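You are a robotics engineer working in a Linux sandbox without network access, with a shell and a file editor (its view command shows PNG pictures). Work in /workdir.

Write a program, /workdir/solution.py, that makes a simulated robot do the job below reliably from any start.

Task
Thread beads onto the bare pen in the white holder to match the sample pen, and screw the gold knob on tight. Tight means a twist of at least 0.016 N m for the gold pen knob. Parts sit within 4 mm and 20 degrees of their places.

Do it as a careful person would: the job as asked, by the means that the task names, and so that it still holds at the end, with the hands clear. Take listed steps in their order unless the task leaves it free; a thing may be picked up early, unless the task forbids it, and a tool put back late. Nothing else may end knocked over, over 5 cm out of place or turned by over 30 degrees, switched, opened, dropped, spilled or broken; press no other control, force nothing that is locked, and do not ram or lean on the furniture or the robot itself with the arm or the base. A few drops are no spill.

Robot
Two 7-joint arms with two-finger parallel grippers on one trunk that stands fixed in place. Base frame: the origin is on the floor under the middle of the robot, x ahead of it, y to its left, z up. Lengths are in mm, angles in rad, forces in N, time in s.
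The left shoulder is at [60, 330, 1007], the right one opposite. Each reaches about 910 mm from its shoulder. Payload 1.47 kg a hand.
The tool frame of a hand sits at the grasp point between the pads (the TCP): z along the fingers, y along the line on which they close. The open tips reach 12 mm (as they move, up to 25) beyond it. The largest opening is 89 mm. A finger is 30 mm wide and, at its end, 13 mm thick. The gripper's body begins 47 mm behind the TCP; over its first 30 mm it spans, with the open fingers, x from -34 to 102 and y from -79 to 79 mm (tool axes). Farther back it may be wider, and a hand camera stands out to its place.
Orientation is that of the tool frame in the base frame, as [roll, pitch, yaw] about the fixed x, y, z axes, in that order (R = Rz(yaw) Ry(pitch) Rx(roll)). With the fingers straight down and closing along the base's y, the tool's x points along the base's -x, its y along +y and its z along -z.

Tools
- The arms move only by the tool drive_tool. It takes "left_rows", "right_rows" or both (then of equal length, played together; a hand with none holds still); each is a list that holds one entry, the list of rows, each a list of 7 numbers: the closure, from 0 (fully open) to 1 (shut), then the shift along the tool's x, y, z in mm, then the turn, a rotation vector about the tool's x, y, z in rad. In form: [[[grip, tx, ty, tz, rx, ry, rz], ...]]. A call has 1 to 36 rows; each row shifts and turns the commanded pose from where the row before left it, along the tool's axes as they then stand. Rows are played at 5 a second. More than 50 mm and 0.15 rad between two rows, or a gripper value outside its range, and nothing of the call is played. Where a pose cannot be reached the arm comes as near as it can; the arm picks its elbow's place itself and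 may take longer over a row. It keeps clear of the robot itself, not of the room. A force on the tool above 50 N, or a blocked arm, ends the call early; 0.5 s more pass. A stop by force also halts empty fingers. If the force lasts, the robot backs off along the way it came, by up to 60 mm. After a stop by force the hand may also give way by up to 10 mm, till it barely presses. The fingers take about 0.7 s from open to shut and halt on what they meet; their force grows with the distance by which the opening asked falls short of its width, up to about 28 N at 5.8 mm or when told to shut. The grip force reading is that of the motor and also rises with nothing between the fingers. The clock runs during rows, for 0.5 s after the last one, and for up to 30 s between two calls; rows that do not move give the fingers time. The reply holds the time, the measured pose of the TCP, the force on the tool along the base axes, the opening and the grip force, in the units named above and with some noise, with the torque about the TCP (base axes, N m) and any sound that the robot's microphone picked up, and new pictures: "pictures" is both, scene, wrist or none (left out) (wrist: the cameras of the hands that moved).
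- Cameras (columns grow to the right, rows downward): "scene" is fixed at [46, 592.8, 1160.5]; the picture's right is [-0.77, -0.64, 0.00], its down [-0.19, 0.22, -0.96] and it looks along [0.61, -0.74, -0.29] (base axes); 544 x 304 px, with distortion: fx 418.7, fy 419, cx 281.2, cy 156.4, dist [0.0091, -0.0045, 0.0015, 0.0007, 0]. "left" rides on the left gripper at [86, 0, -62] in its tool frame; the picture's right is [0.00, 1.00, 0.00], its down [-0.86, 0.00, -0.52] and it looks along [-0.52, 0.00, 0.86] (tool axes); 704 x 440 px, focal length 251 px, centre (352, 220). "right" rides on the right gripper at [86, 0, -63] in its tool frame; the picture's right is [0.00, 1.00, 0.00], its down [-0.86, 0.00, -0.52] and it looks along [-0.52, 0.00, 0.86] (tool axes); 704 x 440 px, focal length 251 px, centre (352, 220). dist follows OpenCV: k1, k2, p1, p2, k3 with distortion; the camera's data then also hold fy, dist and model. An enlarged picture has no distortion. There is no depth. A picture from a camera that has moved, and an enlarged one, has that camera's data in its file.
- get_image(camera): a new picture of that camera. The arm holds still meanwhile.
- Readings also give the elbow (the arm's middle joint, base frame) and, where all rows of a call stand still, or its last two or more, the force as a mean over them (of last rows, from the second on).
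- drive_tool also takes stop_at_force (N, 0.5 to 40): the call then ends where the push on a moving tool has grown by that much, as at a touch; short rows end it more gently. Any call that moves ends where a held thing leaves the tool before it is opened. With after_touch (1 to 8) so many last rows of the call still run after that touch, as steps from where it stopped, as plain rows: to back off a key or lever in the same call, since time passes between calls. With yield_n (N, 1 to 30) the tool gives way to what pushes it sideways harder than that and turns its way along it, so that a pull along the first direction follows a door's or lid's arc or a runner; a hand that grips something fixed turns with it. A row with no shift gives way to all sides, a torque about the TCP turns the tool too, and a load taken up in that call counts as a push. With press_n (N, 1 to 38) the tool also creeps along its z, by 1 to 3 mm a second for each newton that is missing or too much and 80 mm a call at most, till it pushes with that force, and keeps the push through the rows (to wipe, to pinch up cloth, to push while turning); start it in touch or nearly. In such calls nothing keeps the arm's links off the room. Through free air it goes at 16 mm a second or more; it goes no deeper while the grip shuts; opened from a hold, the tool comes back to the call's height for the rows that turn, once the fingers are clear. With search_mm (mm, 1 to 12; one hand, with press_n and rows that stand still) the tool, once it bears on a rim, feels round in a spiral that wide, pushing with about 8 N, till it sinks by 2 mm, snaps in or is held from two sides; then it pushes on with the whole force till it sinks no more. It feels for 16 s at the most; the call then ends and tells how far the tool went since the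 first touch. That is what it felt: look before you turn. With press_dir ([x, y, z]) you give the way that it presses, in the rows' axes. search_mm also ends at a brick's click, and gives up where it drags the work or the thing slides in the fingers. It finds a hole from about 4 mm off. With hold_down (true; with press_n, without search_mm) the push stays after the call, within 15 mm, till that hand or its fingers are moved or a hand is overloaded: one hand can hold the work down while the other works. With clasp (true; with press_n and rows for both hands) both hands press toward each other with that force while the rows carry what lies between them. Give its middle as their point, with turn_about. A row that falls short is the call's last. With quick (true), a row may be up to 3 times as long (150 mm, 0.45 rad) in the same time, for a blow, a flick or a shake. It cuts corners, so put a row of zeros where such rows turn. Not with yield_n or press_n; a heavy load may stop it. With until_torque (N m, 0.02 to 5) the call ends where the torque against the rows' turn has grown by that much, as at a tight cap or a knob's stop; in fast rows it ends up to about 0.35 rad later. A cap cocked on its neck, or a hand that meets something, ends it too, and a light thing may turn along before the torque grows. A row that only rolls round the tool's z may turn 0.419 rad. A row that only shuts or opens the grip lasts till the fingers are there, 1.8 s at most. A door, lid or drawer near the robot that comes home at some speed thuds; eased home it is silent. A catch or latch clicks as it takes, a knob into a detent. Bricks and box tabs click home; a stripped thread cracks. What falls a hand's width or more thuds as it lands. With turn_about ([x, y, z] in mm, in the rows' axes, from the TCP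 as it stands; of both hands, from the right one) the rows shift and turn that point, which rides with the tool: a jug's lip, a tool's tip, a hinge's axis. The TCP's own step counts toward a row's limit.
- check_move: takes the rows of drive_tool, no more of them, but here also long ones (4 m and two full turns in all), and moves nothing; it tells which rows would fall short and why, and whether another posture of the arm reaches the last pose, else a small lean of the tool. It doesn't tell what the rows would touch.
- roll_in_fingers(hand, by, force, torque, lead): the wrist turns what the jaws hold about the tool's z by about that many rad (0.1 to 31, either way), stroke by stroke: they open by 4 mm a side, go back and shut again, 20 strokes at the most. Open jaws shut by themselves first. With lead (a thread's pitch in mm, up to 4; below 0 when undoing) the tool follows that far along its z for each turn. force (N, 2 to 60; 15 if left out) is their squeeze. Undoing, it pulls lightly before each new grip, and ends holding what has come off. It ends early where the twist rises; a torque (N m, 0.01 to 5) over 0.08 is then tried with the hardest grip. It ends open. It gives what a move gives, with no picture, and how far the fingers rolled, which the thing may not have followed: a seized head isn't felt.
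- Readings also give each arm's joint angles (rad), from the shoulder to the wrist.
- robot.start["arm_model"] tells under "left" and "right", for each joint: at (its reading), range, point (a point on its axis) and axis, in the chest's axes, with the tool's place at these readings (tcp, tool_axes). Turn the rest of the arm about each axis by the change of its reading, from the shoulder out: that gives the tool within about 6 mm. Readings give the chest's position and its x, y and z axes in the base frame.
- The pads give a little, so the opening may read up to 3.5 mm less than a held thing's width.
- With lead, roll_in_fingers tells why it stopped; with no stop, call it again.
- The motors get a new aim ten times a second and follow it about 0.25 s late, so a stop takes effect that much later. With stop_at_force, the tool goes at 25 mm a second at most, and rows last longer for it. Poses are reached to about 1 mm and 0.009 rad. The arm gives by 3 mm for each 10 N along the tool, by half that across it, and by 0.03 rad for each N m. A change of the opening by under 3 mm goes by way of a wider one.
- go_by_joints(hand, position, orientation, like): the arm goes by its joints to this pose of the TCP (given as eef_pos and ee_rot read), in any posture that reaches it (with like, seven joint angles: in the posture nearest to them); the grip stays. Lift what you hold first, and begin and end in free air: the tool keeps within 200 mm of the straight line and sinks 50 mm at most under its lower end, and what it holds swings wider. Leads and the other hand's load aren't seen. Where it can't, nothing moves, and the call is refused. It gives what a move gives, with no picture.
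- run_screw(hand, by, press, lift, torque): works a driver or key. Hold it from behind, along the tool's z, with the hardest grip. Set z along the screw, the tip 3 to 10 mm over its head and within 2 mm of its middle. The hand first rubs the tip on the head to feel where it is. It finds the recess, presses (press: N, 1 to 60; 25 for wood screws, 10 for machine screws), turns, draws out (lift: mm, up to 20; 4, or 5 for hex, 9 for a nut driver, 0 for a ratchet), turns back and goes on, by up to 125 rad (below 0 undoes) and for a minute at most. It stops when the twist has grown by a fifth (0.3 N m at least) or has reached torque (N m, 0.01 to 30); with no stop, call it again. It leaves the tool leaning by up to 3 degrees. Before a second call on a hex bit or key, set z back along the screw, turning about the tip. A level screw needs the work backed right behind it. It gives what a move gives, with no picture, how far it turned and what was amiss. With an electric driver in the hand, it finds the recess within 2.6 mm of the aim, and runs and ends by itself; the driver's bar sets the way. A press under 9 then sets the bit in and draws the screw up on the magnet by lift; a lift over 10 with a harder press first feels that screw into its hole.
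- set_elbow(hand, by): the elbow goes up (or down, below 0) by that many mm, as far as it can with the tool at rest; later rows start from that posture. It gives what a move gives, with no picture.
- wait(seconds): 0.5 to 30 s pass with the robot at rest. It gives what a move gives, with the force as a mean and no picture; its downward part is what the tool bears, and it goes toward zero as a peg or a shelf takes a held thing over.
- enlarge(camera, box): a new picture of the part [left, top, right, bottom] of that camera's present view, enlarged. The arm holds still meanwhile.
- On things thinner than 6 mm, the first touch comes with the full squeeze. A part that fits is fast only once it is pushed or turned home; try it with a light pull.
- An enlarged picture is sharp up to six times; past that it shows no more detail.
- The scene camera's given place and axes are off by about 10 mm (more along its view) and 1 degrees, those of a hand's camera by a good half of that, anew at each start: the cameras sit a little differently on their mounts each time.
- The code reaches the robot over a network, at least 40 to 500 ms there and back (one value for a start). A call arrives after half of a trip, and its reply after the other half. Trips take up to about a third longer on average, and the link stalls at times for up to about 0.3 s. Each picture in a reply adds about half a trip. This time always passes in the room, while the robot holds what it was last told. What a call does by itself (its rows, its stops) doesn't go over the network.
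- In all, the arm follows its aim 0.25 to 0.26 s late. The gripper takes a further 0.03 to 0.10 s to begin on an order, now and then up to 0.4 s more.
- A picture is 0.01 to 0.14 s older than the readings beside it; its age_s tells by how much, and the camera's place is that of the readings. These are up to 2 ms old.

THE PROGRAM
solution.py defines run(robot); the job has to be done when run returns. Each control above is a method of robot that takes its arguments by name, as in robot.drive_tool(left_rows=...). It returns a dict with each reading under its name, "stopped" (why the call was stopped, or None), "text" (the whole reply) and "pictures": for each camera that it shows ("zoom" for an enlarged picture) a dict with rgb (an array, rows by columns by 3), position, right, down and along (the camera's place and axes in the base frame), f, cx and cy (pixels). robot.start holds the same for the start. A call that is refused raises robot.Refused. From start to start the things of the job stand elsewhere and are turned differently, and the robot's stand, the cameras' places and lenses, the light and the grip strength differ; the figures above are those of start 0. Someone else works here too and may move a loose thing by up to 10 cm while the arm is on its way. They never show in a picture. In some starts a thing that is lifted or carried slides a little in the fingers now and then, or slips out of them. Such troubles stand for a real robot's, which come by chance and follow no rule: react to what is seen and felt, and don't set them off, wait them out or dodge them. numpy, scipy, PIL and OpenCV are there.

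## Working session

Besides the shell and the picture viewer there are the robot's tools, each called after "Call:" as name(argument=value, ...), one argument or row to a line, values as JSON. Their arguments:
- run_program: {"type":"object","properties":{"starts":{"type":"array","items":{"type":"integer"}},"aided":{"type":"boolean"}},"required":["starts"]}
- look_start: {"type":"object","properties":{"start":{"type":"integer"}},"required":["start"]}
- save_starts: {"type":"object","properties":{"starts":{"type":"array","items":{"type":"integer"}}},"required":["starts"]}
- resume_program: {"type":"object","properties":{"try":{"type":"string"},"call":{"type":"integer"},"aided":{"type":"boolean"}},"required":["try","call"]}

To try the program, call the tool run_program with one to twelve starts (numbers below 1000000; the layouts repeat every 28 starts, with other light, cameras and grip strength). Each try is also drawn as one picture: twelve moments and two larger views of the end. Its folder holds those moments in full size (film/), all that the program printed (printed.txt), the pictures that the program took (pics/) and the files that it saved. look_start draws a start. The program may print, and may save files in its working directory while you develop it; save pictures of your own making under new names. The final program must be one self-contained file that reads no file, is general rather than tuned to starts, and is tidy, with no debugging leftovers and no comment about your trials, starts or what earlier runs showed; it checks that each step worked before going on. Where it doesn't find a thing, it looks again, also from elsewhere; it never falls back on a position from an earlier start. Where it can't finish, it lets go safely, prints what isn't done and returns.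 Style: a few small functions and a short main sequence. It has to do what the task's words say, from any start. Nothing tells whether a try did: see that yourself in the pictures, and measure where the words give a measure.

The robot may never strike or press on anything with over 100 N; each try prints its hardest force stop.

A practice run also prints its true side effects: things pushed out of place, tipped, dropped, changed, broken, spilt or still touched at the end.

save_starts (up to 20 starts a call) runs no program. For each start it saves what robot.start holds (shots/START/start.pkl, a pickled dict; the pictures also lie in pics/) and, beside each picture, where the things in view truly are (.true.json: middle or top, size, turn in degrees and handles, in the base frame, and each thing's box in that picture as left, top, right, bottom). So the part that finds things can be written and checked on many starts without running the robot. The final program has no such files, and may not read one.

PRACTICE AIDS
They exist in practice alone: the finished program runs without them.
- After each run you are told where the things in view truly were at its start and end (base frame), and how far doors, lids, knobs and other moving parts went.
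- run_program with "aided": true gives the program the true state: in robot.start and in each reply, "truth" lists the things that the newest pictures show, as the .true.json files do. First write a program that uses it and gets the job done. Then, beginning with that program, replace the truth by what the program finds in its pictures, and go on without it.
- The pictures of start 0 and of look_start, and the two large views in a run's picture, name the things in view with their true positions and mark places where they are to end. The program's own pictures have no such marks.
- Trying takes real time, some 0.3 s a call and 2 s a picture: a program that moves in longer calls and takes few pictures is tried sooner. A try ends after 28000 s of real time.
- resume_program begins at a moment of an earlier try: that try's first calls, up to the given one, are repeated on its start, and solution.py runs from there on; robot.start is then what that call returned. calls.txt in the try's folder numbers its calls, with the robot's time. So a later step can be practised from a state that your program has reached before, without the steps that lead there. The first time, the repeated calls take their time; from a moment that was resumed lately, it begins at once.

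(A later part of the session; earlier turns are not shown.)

```bash
cd /workdir && cat src/a_geo.py src/b_shapes.py src/c_view.py src/d_fit.py
```

```text
"""Thread beads onto the bare pen in the order of the sample pen and screw the gold knob on."""
from dataclasses import dataclass, field
from itertools import combinations, groupby, islice, product

import cv2
import numpy as np
from scipy.spatial.transform import Rotation

TABLE, BOARD = 750.0, 758.0             # heights of the table and of the bead board on it
AREA = np.array([[380, -450], [920, 450]])  # the part of the table that is searched
UP = np.array([0.0, 0.0, 1.0])
rng = np.random.default_rng(0)


class GiveUp(Exception):
    """The job cannot be carried on."""


# ---------------------------------------------------------------- geometry

def length(v):
    return np.linalg.norm(v, axis=-1)


def unit(v):
    return v / (length(v)[..., None] + 1e-12)


def rot(vector):
    return Rotation.from_rotvec(vector).as_matrix()


def rotvec(matrix):
    return Rotation.from_matrix(matrix).as_rotvec()


def angle_between(a, b):
    return length(rotvec(a @ b.T))


def turn_onto(a, b):
    """The smallest rotation that takes direction a to direction b."""
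    across = np.cross(a, b)
    return rot(unit(across) * np.arctan2(length(across), a @ b))


def grid(*axes):
    """All combinations of the values on the axes, one in each row."""
    return np.stack(np.meshgrid(*axes, indexing="ij"), -1).reshape(-1, len(axes)).astype(float)


def lean(heading, tilt):
    """Hand pointing down, its camera toward the heading and its fingers leaning that way (degrees)."""
    heading, tilt = (np.radians(angle)[..., None] for angle in (heading, tilt))
    return rot(heading * UP) @ rot(tilt * [0, -1, 0]) @ np.diag([1.0, -1, -1])


@dataclass
class Pose:
    p: np.ndarray
    R: np.ndarray = field(default_factory=lambda: np.eye(3))

    @property
    def axis(self):
        return self.R[:, 2]

    def __matmul__(self, other):
        return Pose(self.p + self.R @ other.p, self.R @ other.R)

    def inverse(self):
        return Pose(-self.R.T @ self.p, self.R.T)

    def shifted(self, by):
        return Pose(self.p + by, self.R)

    def at(self, height):
        return self.p + height * self.axis


def box_distance(points, low, high):
    return length(np.maximum(np.maximum(low - points, points - high), 0))


# ---------------------------------------------------------------- the things of the job

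class Shape:
    """A mesh swept round z. The profile runs from the bottom to the top as (radius, z, follows the outline)."""

    def __init__(self, profile, outline=(1.0,) * 36, step=2.0, hollow=True):
        profile, outline = np.array(profile, float), np.array(outline)
        nodes = np.vstack([np.linspace(a, b, int(abs(b[1] - a[1]) / step) + 1, endpoint=False)
                           for a, b in zip(profile, profile[1:])] + [profile[-1]])
        ring = np.exp(2j * np.pi * np.arange(len(outline)) / len(outline))
        flat = nodes[:, :1] * (1 + nodes[:, 2:] * (outline - 1)) * ring
        corner = np.dstack([flat.real, flat.imag, nodes[:, 1:2] + 0 * outline])
        beside = np.roll(corner, -1, 1)
        normal = unit(np.cross(beside[:-1] - corner[1:], beside[1:] - corner[:-1]))
        pairs = [(corner[1:-1], corner[:-1]), (beside[1:-1], corner[1:]),
                 (normal[:-1], normal), (normal[1:], np.roll(normal, 1, 1))]
        start, end, n1, n2 = (np.vstack([part.reshape(-1, 3) for part in pair]) for pair in pairs)
        bend = (n1 * n2).sum(1)
        convex = (bend < 0.9999) & ((np.cross(n1, n2) * (end - start)).sum(1) < 0)
        hole = hollow & (length(start[:, :2]) < 3.5) & (length(end[:, :2]) < 3.5)
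        n1[hole] = n2[hole] = np.sign(start[hole, 2:]) * UP
        convex[hole] = bend[hole] < 0.8
        self.ends = np.stack([start, end], 1)[convex]
        self.sides = n1[convex], n2[convex]
        self.crease = bend[convex] < 0.8
        self.points = corner.reshape(-1, 3)
        self.height = np.ptp(profile[:, 1])
        self.radius = abs(flat).max()


def bead(rim, outline=(1.0,) * 36):
    """A bead with a countersunk hole; rim lists (radius, z) of its upper half from the waist to the top."""
    top = rim[-1][1]
    upper = [(r, z, 1) for r, z in rim] + [(3.4, top, 0), (2.3, top - 1.3, 0), (0.1, top - 1.3, 0)]
    return Shape([(r, -z, s) for r, z, s in upper[::-1] if z] + upper, outline)


def barrel(waist, end, top):
    """A bead whose side is an arc of an ellipse."""
    return bead([(np.sqrt(waist ** 2 + (end ** 2 - waist ** 2) * k ** 2), k * top) for k in np.linspace(0, 1, 6)])


def polygon(sides, rounding):
    angle = (np.arange(48) * 2 * np.pi / 48 + np.pi / sides) % (2 * np.pi / sides) - np.pi / sides
    return np.minimum(1 / np.cos(angle), rounding)


@dataclass(eq=False)
class Kind:
    name: str
    shape: Shape
    colour: tuple       # log of red, green and blue against the grey of the table
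    width: float        # between the pads
    grips: int = 36     # evenly spread directions from its x axis along which the pads can close on it
    first: float = 0.0  # angle of the first of them (degrees)


CUBE = bead([(6.4, 5.7), (5.7, 6.5)], polygon(4, 1.32))
BALL = barrel(8.4, 5.2, 7)
BEADS = [
    Kind("blue hexagon bead", bead([(7.9, 5), (7.5, 5.5)], polygon(6, 1.13)), (-0.87, -0.37, 0.04), 16, 6),
    Kind("white round bead", barrel(7.4, 4.5, 6), (0.15, 0.11, 0.04), 14),
    Kind("purple flower bead", bead([(11.2, 3.7), (10.2, 4.5)], [1, .98, .92, .83, .77, .83, .92, .98] * 6),
         (-0.37, -0.74, -0.09), 19.5, 6, 30),
    Kind("green cube bead", CUBE, (-0.83, -0.17, -0.5), 13, 4),
    Kind("red barrel bead", barrel(7.3, 6.5, 6.5), (-0.03, -1.19, -1.18), 14),
    Kind("yellow star bead", bead([(11.6, 4), (10.9, 4.5)], [1, .92, .82, .71, .64, .71, .82, .92] * 5),
         (0.25, 0.04, -1.19), 20.5, 10),
    Kind("pink round bead", BALL, (0.13, -0.48, -0.25), 16),
    Kind("black round bead", BALL, (-1.27, -1.31, -1.32), 16),
    Kind("orange cube bead", CUBE, (0.08, -0.55, -1.33), 13, 4),
]
KNOB = Kind("gold knob", Shape([(0.1, -7.3, 0), (2.3, -7.3, 0), (3.4, -8.5, 0), (5.8, -8.5, 0), (8, -5, 0),
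                                (8, 3.9, 0), (4.5, 8.5, 0), (0.1, 8.5, 0)]), (0.11, -0.09, -0.62), 16)

# A pen's frame lies under the middle of its holder.
COLLAR_Z, TIP_Z = 83.5, 172.0           # where the first bead rests and where the rod ends
ROD_END = Shape([(1.4, -12, 0), (1.4, -1, 0), (0.7, 0, 0), (0.1, 0, 0)], hollow=False)
PAST_ROD = Shape([(1.4, 2, 0), (1.4, 10, 0)], hollow=False)
HOLDER = [(30, 0, 1), (34.3, 0, 1), (34.3, 22.7, 1), (20.2, 22.7, 0), (20.2, 44, 0), (6.3, 44, 0), (6.3, 80, 0),
          (5.8, 80, 0), (5.8, COLLAR_Z, 0)]
BOARD_HALF = np.array([100, 175])


def pen_shape(filled):
    """A pen in its holder with beads up to a height."""
    beads = [(8, COLLAR_Z, 0), (8, filled, 0)] if filled > COLLAR_Z else []
    rod = [(1.4, filled, 0), (1.4, TIP_Z - 1, 0), (0.7, TIP_Z, 0)] if filled < TIP_Z else [(4, filled + 4, 0)]
    return Shape(HOLDER + beads + rod, polygon(4, 1.42)[::2], 6, False)


def off_board(board, points, rim=0):
    """How far outside the board's outline, less a rim, the points lie."""
    return box_distance(((points - board.p) @ board.R)[..., :2], rim - BOARD_HALF, BOARD_HALF - rim)


def pen_balls(pen, filled=TIP_Z + 10):
    """Balls (x, y, z, radius) that cover a pen with beads up to a height, and its holder with the thumb screw."""
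    balls = np.vstack([grid(*[np.linspace(-31, 31, 7)] * 2, [19], [6]), [0, 0, 30, 24],
                       grid([-26, 26], [0], [33], [7]), grid([0], [-26, 26], [33], [7]),
                       grid([0], [0], range(50, 84, 6), [7]), grid([0], [0], np.arange(92, filled, 7), [12]),
                       grid([0], [0], np.arange(TIP_Z - 2, filled, -5), [3])])
    return np.c_[pen.p + balls[:, :3] @ pen.R.T, balls[:, 3]]


# ---------------------------------------------------------------- pictures

class Camera:
    """The camera of a picture, corrected by its mount's shift and turn."""

    def __init__(self, picture, mount):
        axes = np.array([picture["right"], picture["down"], picture["along"]]).T
        self.eye = np.array(picture["position"]) + axes @ mount[:3]
        self.axes = axes @ rot(mount[3:] / 250)
        self.f = picture["f"]
        self.centre = np.array([picture["cx"], picture["cy"]]) - 0.5

    def pixels(self, points):
        local = (points - self.eye) @ self.axes
        return self.centre + self.f * local[..., :2] / np.maximum(local[..., 2:], 1)

    def rays(self, pixels):
        return np.c_[(pixels - self.centre) / self.f, np.ones(len(pixels))] @ self.axes.T


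class View(Camera):
    """A picture as the log of its colours against the grey of the table."""

    def __init__(self, picture, mount=np.zeros(6), grey=np.zeros(3)):
        super().__init__(picture, mount)
        self.light = np.log(cv2.GaussianBlur(picture["rgb"].astype(np.float32), (0, 0), 0.7) + 6) - np.float32(grey)
        self.edge_maps = {}

    def edges(self, blur):
        if blur not in self.edge_maps:
            self.edge_maps[blur] = cv2.GaussianBlur(edge_field(self.light), (0, 0), blur)
        return self.edge_maps[blur]


def tint(light):
    return light - light.mean(-1, keepdims=True)


def likeness(light, colour):
    """From 0 to 1: how much each pixel looks like the colour. Its brightness counts little."""
    seen, wanted = tint(light), tint(np.float32(colour))
    strength = np.clip(seen @ wanted / (wanted @ wanted), 0.75, 1.25)[..., None]
    off_tint = length(seen - strength * wanted) / (0.05 + 0.07 * length(wanted))
    off_brightness = (light.mean(-1) - np.float32(np.mean(colour))) / (0.55 + 2 * length(wanted))
    return np.exp(-0.5 * (off_tint ** 2 + off_brightness ** 2))


def edge_field(light):
    """Strength (0 to 1) and direction of the edges, as a vector at twice the edge's angle."""
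    layers = np.dstack([light.mean(2), 2 * tint(light)])
    dx, dy = (cv2.Sobel(layers, -1, *order, scale=1 / 8) for order in ((1, 0), (0, 1)))
    xx, yy, xy = ((a * b).sum(2) for a, b in ((dx, dx), (dy, dy), (dx, dy)))
    strength = np.sqrt(xx + yy) + 1e-6
    return np.dstack([yy - xx, -2 * xy]) / (strength * (strength + 0.06))[..., None]


def table_grey(pictures):
    """The commonest colour in the pictures."""
    light = np.vstack([View(picture).light[::4, ::4].reshape(-1, 3) for picture in pictures])
    grey = np.median(light, 0)
    for _ in range(8):
        grey = np.average(light, 0, np.exp(-(length(tint(light - grey)) / 0.08) ** 2))
    return grey


def sample(image, pixels, outside=0.0):
    """The image's values at any array of pixel positions."""
    flat = pixels.reshape(-1, 2)
    table = np.resize(flat.astype(np.float32), (len(flat) // 512 + 1, 512, 2))
    values = cv2.remap(image, table, None, cv2.INTER_LINEAR, borderValue=(outside,) * 4)
    return values.reshape(-1, *image.shape[2:])[:len(flat)].reshape(*pixels.shape[:-1], *image.shape[2:])


def table_points(step, height):
    x, y = (np.arange(low, high, step) for low, high in AREA.T)
    return grid(x, y, [height]).reshape(len(x), len(y), 3)


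def matched_pixels(views):
    """For each pair of views, the pixels at which both show the same speck of the table."""
    sift, found = cv2.SIFT_create(1500, contrastThreshold=0.015), []
    plane = table_points(0.7, BOARD)
    for view in views:
        grey = sample(np.exp(view.light.mean(2)) - 6, view.pixels(plane))
        keys, marks = sift.detectAndCompute(np.uint8(np.clip(grey, 0, 255)), None)
        found.append((plane[0, 0] + 0.7 * np.array([[k.pt[1], k.pt[0], 0] for k in keys]), marks))
    matches = []
    for (i, (p, a)), (j, (q, b)) in combinations(enumerate(found), 2):
        good = [(p[m.queryIdx], q[m.trainIdx]) for m, n in cv2.BFMatcher().knnMatch(a, b, k=2)
                if m.distance < 0.7 * n.distance and length(p[m.queryIdx] - q[m.trainIdx]) < 45]
        if good:
            good = rng.permutation(good)[:150]
            matches.append((i, j, views[i].pixels(good[:, 0]), views[j].pixels(good[:, 1])))
    return matches


def calibrate(pictures):
    """The camera's mount for which the lines of sight of matched specks meet."""
    matches = matched_pixels([View(picture) for picture in pictures])

    def misses(mount):
        views = [Camera(picture, mount) for picture in pictures]
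        eye, base, a, b = (np.vstack(column) for column in zip(*[
            (views[i].eye + 0 * u[:, :1], views[j].eye - views[i].eye + 0 * u[:, :1],
             unit(views[i].rays(u)), unit(views[j].rays(v))) for i, j, u, v in matches]))
        across = np.cross(a, b)
        specks = eye + a * ((np.cross(base, b) * across).sum(1) / length(across) ** 2)[:, None]
        spread = np.hypot(length(np.cross(base, a)), length(np.cross(base, b)))
        return np.r_[350 * (across * base).sum(1) / spread, 0.15 * (specks[:, 2] - BOARD)]

    mount = np.zeros(6)
    for scale in (5, 3, 2, 1, 0.5, 0.3, 0.2, 0.2):
        miss = misses(mount)
        slope = np.array([misses(mount + 1e-3 * step) - miss for step in np.eye(6)]).T / 1e-3
        weight = 1 / (1 + (miss / scale) ** 2)
        mount = mount - np.linalg.solve(slope.T @ (slope * weight[:, None]) + 1e-3 * np.eye(6), slope.T @ (weight * miss))
    return mount

# ---------------------------------------------------------------- fitting shapes to pictures

def edge_score(shape, view, p, R, blur, toll=0.0):
    """For many poses at once: the length (mm) of the shape's visible edges that the picture bears out, less a toll on all."""
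    sight = np.einsum("nij,ni->nj", R, view.eye - p)
    one, other = (sight @ side.T - (side * shape.ends[:, 0]).sum(1) for side in shape.sides)
    facing = np.minimum(one, other) > 0.25 * length(sight)[:, None]
    pose, edge = np.nonzero((one * other < 0) | (facing & shape.crease))
    pixels = view.pixels(p[pose, None] + shape.ends[edge] @ R[pose].transpose(0, 2, 1))
    run = (pixels[:, 1] - pixels[:, 0]) @ [1, 1j] + 1e-9
    seen = sample(view.edges(blur), pixels.mean(1)) @ [1, 1j]
    gain = ((seen * np.conj(run) / run).real - toll) * abs(run)
    return np.bincount(pose, gain, len(p)) * ((p - view.eye) @ view.axes[:, 2]) / view.f


def fit_of(shape, views, blur):
    return lambda p, R: sum(edge_score(shape, view, p, R, blur) for view in views) / len(views)


def climb(score, p, R, shift, turn, rounds=12, brood=24):
    """Improve each of the poses by a random search that narrows to a fifth of the given steps."""
    for scale in np.geomspace(1, 0.2, rounds):
        steps = scale * rng.normal(size=(len(p), brood, 6)) * (rng.random((len(p), brood, 6)) < 0.6)
        steps[:, 0] = 0
        new_p = (p[:, None] + steps[..., :3] * shift).reshape(-1, 3)
        new_R = rot((steps[..., 3:] * turn).reshape(-1, 3)) @ np.repeat(R, brood, 0)
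        values = score(new_p, new_R).reshape(-1, brood)
        chosen = values.argmax(1) + brood * np.arange(len(p))
        p, R = new_p[chosen], new_R[chosen]
    return p, R, values.max(1)


def best(count, p, R, values):
    order = np.argsort(-values)[:count]
    return p[order], R[order]


def winner(p, R, values):
    return Pose(p[values.argmax()], R[values.argmax()]), values.max()


def spun(count):
    return rot(rng.uniform(0, 2 * np.pi, (count, 1)) * UP)


def locate(kind, view, place, strictness):
    """The pose of a part that lies about this place; None if it is not there. Only beads are taken to lean."""
    coarse, middle, fine = (fit_of(kind.shape, [view], blur) for blur in (6, 2, 1))
    free = UP if kind is KNOB else np.ones(3)
    lying = spun(500) @ rot([np.pi / 2, 0, 0]) if kind is KNOB else Rotation.random(500, rng).as_matrix()
    turns = np.r_[spun(300), lying]
    p = place + rng.uniform(-4, 4, (len(turns), 3)) * [1, 1, 0]
    p, R = best(2, *climb(coarse, *best(12, p, turns, coarse(p, turns)), [1.5, 1.5, 0], 0.25 * free, 7))
    p, R = np.r_[p, p[0] + rng.normal(0, 0.3, (len(turns), 3))], np.r_[R, turns]
    p, R = best(4, *climb(middle, *best(16, p, R, middle(p, R)), [0.6, 0.6, 0], 0.2 * free, 7))
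    R = np.r_[R, rot([[0, 0, np.pi / 2], [0, 0, -np.pi / 2]]) @ R[0]]
    p, R = np.tile(p[[0, 1, 2, 3, 0, 0]], (2, 1)), np.r_[R, R @ rot([np.pi, 0, 0])]
    p, R = best(5, *climb(middle, p, R, [0.6, 0.6, 0], 0.2 * free, 6, 16))
    pose, value = winner(*climb(fine, p, R, [0.4, 0.4, 0], 0.07 * free, 10, 16))
    inside = pose.p + 0.7 * kind.shape.points[::7] @ pose.R.T
    colour = np.mean(likeness(sample(view.light, view.pixels(inside)), kind.colour) ** 0.25)
    vivid = length(tint(np.array(kind.colour))) > 0.2
    note('locate', kind.name, value / kind.shape.radius, colour)
    return pose if value > strictness * (4.3 if vivid else 6) * kind.shape.radius and colour > 0.45 else None


def at_rest(kind, sightings, board):
    """The pose of a lying part from (view, pose) pairs: set level, and as high as the lines of sight agree."""
    def joint(shift, R):
        return sum(edge_score(kind.shape, view, pose.p + shift, R, 2) for view, pose in sightings)

    turns = np.array([pose.R for _, pose in sightings])
    R = winner(*climb(joint, np.zeros((len(turns), 3)), turns, 0.2, 0.12 * (UP if kind is KNOB else 1)))[0].R
    upright = abs(R[2, 2])
    if not 0.26 < upright < 0.94:
        R = turn_onto(R[:, 2], unit(R[:, 2] * (UP if upright > 0.5 else 1 - UP))) @ R
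    supports = np.r_[TABLE, BOARD:BOARD + 30]
    middles = supports[:, None] - (kind.shape.points @ R[2]).min()
    places = np.array([view.eye + (pose.p - view.eye) * (middles - view.eye[2]) / (pose.p - view.eye)[2]
                       for view, pose in sightings])
    usual = TABLE if off_board(board, places[-1, 1], -3 if upright > 0.94 else 4) > 0 else BOARD
    doubt = length(places[0] - places[-1]) + 2 * (supports != usual) + (supports > BOARD)
    return Pose(places[-1, doubt.argmin()], R)


def follow(kind, view, guess):
    """The pose of a held part that is expected near the guess; its axis is changed only on clear evidence."""
    ray = unit(guess.p - view.eye)

    def near_guess(blur):
        return lambda p, R: (edge_score(kind.shape, view, p, R, blur, 0.25 / blur ** 0.5)
                             - 0.5 * length(p - guess.p) - 2 * ((p - guess.p) @ ray) ** 2)

    def search(turn):
        spread = rng.normal(size=(2, 500, 3)) * rng.random((2, 500, 1))
        p, R = guess.p + 4 * np.cross(ray, spread[0]), rot(0.4 * turn * spread[1]) @ guess.R
        p, R = best(3, *climb(near_guess(4), *best(8, p, R, near_guess(4)(p, R)), 0.8, 0.15 * turn, 8))
        return winner(*climb(near_guess(1.5), p, R, 0.35, 0.06 * turn))

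    (level, value), (tilted, more) = search(UP), search(np.ones(3))
    note('follow', kind.name, value, more - value, np.degrees(length(tilted.axis - level.axis)))
    return tilted if more > value + 15 and length(tilted.axis - level.axis) > 0.17 else level


def rod_tip(views, pen):
    """The rod's tip where both of two close views show it, or None."""
    def support(blur):
        def score(p, R):
            end, past = (np.array([edge_score(shape, view, p, R, blur) for view in views]) for shape in (ROD_END, PAST_ROD))
            return np.sqrt(np.maximum(end - np.maximum(past, 0), 0).prod(0)) * (1 - 0.04 * length(p - pen.at(TIP_Z)))
        return score

    p = pen.at(TIP_Z) + grid(*[np.arange(-8, 8.1, 0.6)] * 2, np.arange(-4, 4.1, 1.6))
    R = np.tile(pen.R, (len(p), 1, 1))
    p, R = best(6, *climb(support(3), *best(20, p, R, support(4)(p, R)), [0.4, 0.4, 1], 0, 6))
    pose, value = winner(*climb(support(1.2), p, R, [0.2, 0.2, 0.6], 0))
    note('rod_tip', value)
    return pose.p if value > 3 else None


def beads_on(pen, view, top):
    """The kinds of the beads on a pen from the bottom up to a height, read as bands of colour on its near side."""
    toward = unit(np.cross(pen.axis, np.cross(view.eye - pen.p, pen.axis)))
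    frame = np.array([np.cross(pen.axis, toward), toward, pen.axis])
    strip = grid(np.arange(-4, 4.1), [7], np.arange(COLLAR_Z + 3, top, 0.5)).reshape(9, -1, 3)
    light = sample(view.light, view.pixels(pen.p + strip @ frame))
    labels = np.argmax([likeness(light, kind.colour).mean(0) for kind in BEADS], 0)
    bands = [k for k, run in groupby(cv2.medianBlur(np.uint8([labels]), 5)[0]) if len(list(run)) >= 7]
    return [BEADS[k] for k, _ in groupby(bands)]
```

```bash
cd /workdir && cat src/e_find.py src/f_arm.py
```

```text
# ---------------------------------------------------------------- finding things on the table

class TopView:
    """Several views laid onto a level plane; only what lies in that plane comes out sharp."""
    STEP = 1.5

    def __init__(self, views, height):
        self.plane = table_points(self.STEP, height)
        layers = np.array([sample(view.light, view.pixels(self.plane), np.nan) for view in views])
        seen = np.isfinite(layers[..., :1])
        weights = seen * np.array([unit(view.eye - self.plane)[..., 2:] ** 4 for view in views], np.float32)
        self.field = sum(w * np.nan_to_num(edge_field(layer)) for w, layer in zip(weights, layers)) / (weights.sum(0) + 0.1)
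        layers.sort(0)
        count = seen.sum(0, keepdims=True)
        self.light = np.nan_to_num(sum(np.take_along_axis(layers, k, 0)[0] for k in ((count - 1) // 2, count // 2)) / 2)

    def outline(self, corners, blur=1.0):
        """For each place, how well the polygon (corners as complex numbers) round it follows edges."""
        reach = int(abs(corners).max() / self.STEP) + 4
        kernel = np.zeros((2 * reach + 1, 2 * reach + 1), complex)
        for start, end in zip(corners, np.roll(corners, 1)):
            line = np.linspace(start, end, int(abs(end - start) * 2) + 1) / self.STEP
            direction = np.exp(2j * (np.pi / 2 - np.angle(end - start)))
            np.add.at(kernel, (np.int32(line.real + reach + 0.5), np.int32(line.imag + reach + 0.5)), direction)
        kernel /= abs(kernel).sum()
        return sum(cv2.filter2D(self.field[..., k], -1, cv2.GaussianBlur(part, (0, 0), blur), borderType=0)
                   for k, part in enumerate((kernel.real, kernel.imag)))

    def peaks(self, scores, count, apart):
        """The highest peaks of a stack of score maps: their places, layers and scores."""
        score = np.max(scores, 0)
        around = np.ones((2 * int(apart / self.STEP) + 1,) * 2)
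        i, j = np.nonzero((score == cv2.dilate(score, around)) & (score > 0))
        order = np.argsort(-score[i, j])[:count]
        i, j = i[order], j[order]
        return self.plane[i, j], np.argmax(scores, 0)[i, j], score[i, j]

    def rectangles(self, half, turns, count):
        """The likeliest places and turns of a rectangle with these half sides."""
        corners = np.array([[1, 1], [-1, 1], [-1, -1], [1, -1]]) * half @ [1, 1j]
        p, layer, _ = self.peaks([self.outline(corners * np.exp(1j * turn)) for turn in turns], count, 35)
        return p, rot(turns[layer, None] * UP)


def find_board(views):
    p, R = TopView(views, BOARD).rectangles(BOARD_HALF, np.radians(np.arange(-20, 20, 1)), 1)
    return Pose(p[0], R[0])


def fit_pen(shape, views, p, R):
    """The pose of a pen whose holder's top lies at p, upright or leaning."""
    rough, fine = fit_of(shape, views, 2), fit_of(shape, views, 1)
    leaning = rot(grid(*[np.arange(-0.3, 0.31, 0.05)] * 2, [0])) @ R
    seeds = p - 22 * leaning[:, :, 2], leaning
    seeds = best(1, *climb(rough, *best(3, *seeds, rough(*seeds)), 2.5, 0.03, 8))
    return winner(*climb(fine, *seeds, 1, 0.012))


def find_pens(views, filled, known):
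    """The pen in the white holder and the sample pen in the dark one; not far from where they were last known."""
    top = TopView(views, BOARD + 20)
    p, R = top.rectangles((35, 35), np.radians(np.arange(0, 90, 5)), 8 if known else 4)
    if known:
        old = np.array([pen.at(22) for pen in known])
        moved = abs(length(p[:, None] - old).min(1) - 85) < 45
        p, R = np.r_[old, p[moved]], np.r_[[pen.R for pen in known], R[moved]]
    poses, values = zip(*[fit_pen(pen_shape(filled), views, *place) for place in zip(p, R)])
    dark, white = sorted(np.argsort(values)[-2:],
                         key=lambda i: np.median(top.light[length((top.plane - p[i])[..., :2]) < 33]))
    return poses[white], fit_pen(pen_shape(TIP_Z + 6), views, p[dark], R[dark])[0]


def spots(kind, views, tops, board):
    """Where on the table this kind of part may lie, the likeliest place first."""
    circle = kind.shape.radius * 0.9 * np.exp(2j * np.pi * np.arange(24) / 24)
    near = np.exp(-(off_board(board, tops[0].plane) / 220) ** 2)
    colour = np.array([cv2.GaussianBlur(likeness(top.light, kind.colour), (0, 0), 2) * near for top in tops])
    p, layer, score = tops[0].peaks([top.outline(circle) for top in tops] * colour, 40, 8)
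    p[:, 2] = np.array([top.plane[0, 0, 2] for top in tops])[layer]
    p = p[score > 0.25 * score[0]]
    weight = sample(colour.max(0), (p[:, 1::-1] - AREA[0, ::-1]) / TopView.STEP)
    p, _, values = climb(fit_of(kind.shape, views, 0.7), p, spun(len(p)), 2, [0, 0, 0.4], 7, 10)
    return p[np.argsort(-values * weight)]

# ---------------------------------------------------------------- the arms

OPEN = 88.9                     # the gripper's largest opening
CLEAR = 952.0                   # a height at which the hand passes over the pens
EYE = np.array([86, 0, -62])    # the camera in the tool frame
NEAREST, FARTHEST = 260, 638    # usable distances from a shoulder to its wrist
PEEK = 55                       # height over a grasp from which the part is looked at once more
LIMB = 55                       # radius of wrist and forearm


def hand_boxes(opening):
    """Low and high corners of boxes that cover the hand's +y half: pad, finger, links, knuckle, body, camera."""
    y, tip = opening / 2, 25 - max(opening - 20, 0) ** 2 / 365
    return np.array([[[-15, y - 2, tip - 40], [15, y + 6, tip]], [[-8, y, tip - 40], [8, y + 13, tip - 6]],
                     [[-14, y, -45], [14, y + 31, tip - 40]], [[-7, 0, -87], [7, 86, -43]],
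                     [[-28, 0, -90], [28, 50, -46]], [[-38, 0, -200], [38, 50, -90]],
                     [[-57, 0, -120], [0, 17, -80]], [[0, 0, -125], [108, 13, -65]]])


def box_points(boxes, count=2):
    """Points of both halves of these boxes of the hand; `count` of them along each edge in x."""
    half = np.vstack([grid(np.linspace(*box[:, 0], count), box[:, 1], box[:, 2]) for box in boxes])
    return np.vstack([half, half * [1, -1, 1]])


class Arm:
    """One arm. `pose` is where its hand reads to be, `aim` where it was last told to be."""

    def __init__(self, robot, side):
        self.robot, self.side, self.sign = robot, side, 1 if side == "left" else -1
        self.shoulder = np.array([60, 330 * self.sign, 1007])
        self.rest = Pose(np.array([380, 480 * self.sign, 1080]), lean(0, 10))
        self.opening = OPEN     # what the fingers are told with the next rows
        self.read(robot.start)
        self.first_pose = self.pose
        self.mount = self.grey = self.other = self.taken_at = None

    def read(self, reply, aim=None):
        self.pose = Pose(np.array(reply[f"{self.side}_eef_pos"]),
                         Rotation.from_euler("xyz", reply[f"{self.side}_ee_rot"]).as_matrix())
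        self.width = reply[f"{self.side}_grip_width"]
        aim = aim or self.pose
        self.aim = Pose(self.pose.p + np.clip(aim.p - self.pose.p, -0.7, 0.7),
                        self.pose.R @ rot(np.clip(rotvec(self.pose.R.T @ aim.R), -0.0045, 0.0045)))

    # -- reach and room; these take many hand poses at once

    def wrist(self, p, R):
        flange, along = p - 247 * R[..., 2], R[..., 2]
        return flange + 76 * unit(np.cross(along, np.cross(self.shoulder - flange, along)))

    def stretch(self, p, R):
        return length(self.wrist(p, R) - self.shoulder)

    def bearings(self, p, R):
        """The direction from the shoulder to the wrist, and the hand's heading against it."""
        outward = (self.wrist(p, R) - self.shoulder) @ [1, 1j, 0]
        return np.angle(outward), np.angle(R[..., 1] @ [1j, -1, 0] / outward)

    def lifted(self, p, R, level=CLEAR):
        lowest = np.minimum(p[..., 2] + (R[..., 2, :] @ box_points(hand_boxes(30)).T).min(-1), self.wrist(p, R)[..., 2] - LIMB)
        return p + np.maximum(level - lowest, 0)[..., None] * UP

    def room(self, p, R, balls, opening):
        """The least gap between the balls and the hand or forearm, as a share of the gap that is wished for."""
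        local = (balls[:, :3] - p[:, None]) @ R
        local[..., 1] = abs(local[..., 1])
        gaps = [(box_distance(local, *box) - balls[:, 3]) / (4 if box[1, 2] > 0 else 10) for box in hand_boxes(opening)]
        wrist = self.wrist(p, R)
        bend = np.sqrt(np.maximum(325 ** 2 - self.stretch(p, R) ** 2 / 4, 0))
        elbow = (wrist + self.shoulder) / 2 + 0.6 * bend[:, None] * UP
        gaps += [(length(balls[:, :3] - point[:, None]) - balls[:, 3] - LIMB) / 20
                 for point in (p - 230 * R[..., 2], *np.linspace(wrist, elbow, 7))]
        return np.min(gaps, (0, 2))

    def effort(self, p, R, balls, opening):
        """How hard each pose is to come down to among the balls; infinite where it cannot be done."""
        stretch = np.array([self.stretch(p, R), self.stretch(self.lifted(p, R), R)])
        roll = abs(self.bearings(p, R)[1])
        lowest = p[:, 2] + (R[:, 2] @ box_points(hand_boxes(opening)[2:]).T).min(1)
        within = (stretch.min(0) > NEAREST) & (stretch.max(0) < FARTHEST) & (roll < 2.7) & (lowest > BOARD + 10)
        room = np.zeros(len(p))
        room[within] = self.room(p[within], R[within], balls, opening)
        cost = 20 * np.maximum(1 - room, 0) ** 2 + (roll / 1.2) ** 2 + (np.maximum(stretch.max(0) - 570, 0) / 25) ** 2
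        return np.where(room > 0.25, cost, np.inf)

    # -- moving

    def play(self, rows, goal, **limits):
        """Play rows that lead to the goal. False if the hand was stopped or fell short."""
        start, way = self.aim.p, unit(goal.p - self.aim.p)
        rows = [[float(np.clip(1 - self.opening / OPEN, 0, 1)), *map(float, row)] for row in rows]
        for first in range(0, len(rows), 36):
            reply = self.robot.drive_tool(**{f"{self.side}_rows": [rows[first:first + 36]]}, **limits)
            self.read(reply, goal)
            if reply["stopped"]:
                self.read(reply, Pose(start + way * ((self.pose.p - start) @ way), self.pose.R))
                return False
        return length(self.pose.p - goal.p) < 3 and angle_between(self.pose.R, goal.R) < 0.05

    def move(self, *goals, step=35, **limits):
        """Go in straight lines through the goals."""
        rows = []
        for start, goal in zip((self.aim, *goals), goals):
            change = start.inverse() @ goal
            turn = rotvec(change.R)
            count = int(max(length(change.p) / step, length(turn) / (0.44 if "quick" in limits else 0.14)) + 0.99)
            rows += [[*rot(-turn * k / count) @ change.p / count, *turn / count] for k in range(count)]
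        return not rows or self.play(rows, goals[-1], **limits)

    def feel(self, start, way, distances, force=2.5):
        """Go slowly to these distances from a pose along a way. False if the hand met something."""
        return self.move(*[start.shifted(distance * way) for distance in distances], step=4.5, stop_at_force=force)

    def land(self, pose):
        """Come down to a pose from above, the last stretch by feel. False if something is in the way."""
        self.move(pose.shifted(PEEK * UP), pose.shifted(22 * UP))
        if not self.feel(pose, UP, (8, 5, 3, 2, 1, 0)):
            if self.pose.p[2] > pose.p[2] + 2.5:
                return False
            self.move(self.aim.shifted(0.7 * UP))
        return True

    def set_width(self, width):
        self.opening = width
        self.play([[0] * 6], self.aim)

    def holds(self, kind):
        return abs(self.width - kind.width) < 3.3

    def way_up(self, pose):
        """The pose lifted over the pens, and a higher one from which the arm may swing by its joints."""
        high = self.lifted(pose.p, pose.R, CLEAR + 45)
        while self.stretch(high, pose.R) > FARTHEST - 18:
            high = high + 10 * unit((self.shoulder - high) * (1 - UP))
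        return Pose(self.lifted(pose.p, pose.R), pose.R), Pose(high, pose.R)

    def swing(self, goal):
        """Rise, swing over the pens and come down to the goal. False if the arm does not get there."""
        self.move(*self.way_up(self.aim))
        low, high = self.way_up(goal)
        outward, roll = self.bearings(high.p, high.R)
        try:
            self.robot.go_by_joints(
                hand=self.side, position=high.p.tolist(), orientation=Rotation.from_matrix(high.R).as_euler("xyz").tolist(),
                like=[float(-self.sign * outward), 0, 0, 1.5, 0, 0.8, float(self.sign * roll)])
        except self.robot.Refused:
            return False
        self.read(self.robot.wait(seconds=0.5), high)
        return length(high.p - goal.p) < 1 or self.move(low, goal)

    def park(self):
        return length(self.pose.p - self.rest.p) < 10 or self.swing(self.rest)

    def travel(self, goal):
        return self.other.park() and self.swing(goal)

    # -- seeing

    def picture(self, box):
        return self.robot.enlarge(camera=self.side, box=[int(edge) for edge in box])["pictures"]["zoom"]

    def zoom(self, point, factor=6):
        """An enlarged view round a point."""
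        first = self.robot.start["pictures"][self.side]
        pixel = Camera(first, self.mount).pixels((self.first_pose @ self.pose.inverse() @ Pose(point)).p)
        size = np.array(first["rgb"].shape[1::-1])
        corner = np.clip(pixel - size / factor / 2, 0, size - size / factor).round()
        return View(self.picture(np.r_[corner, corner + (size / factor).round()]), self.mount, self.grey)
```

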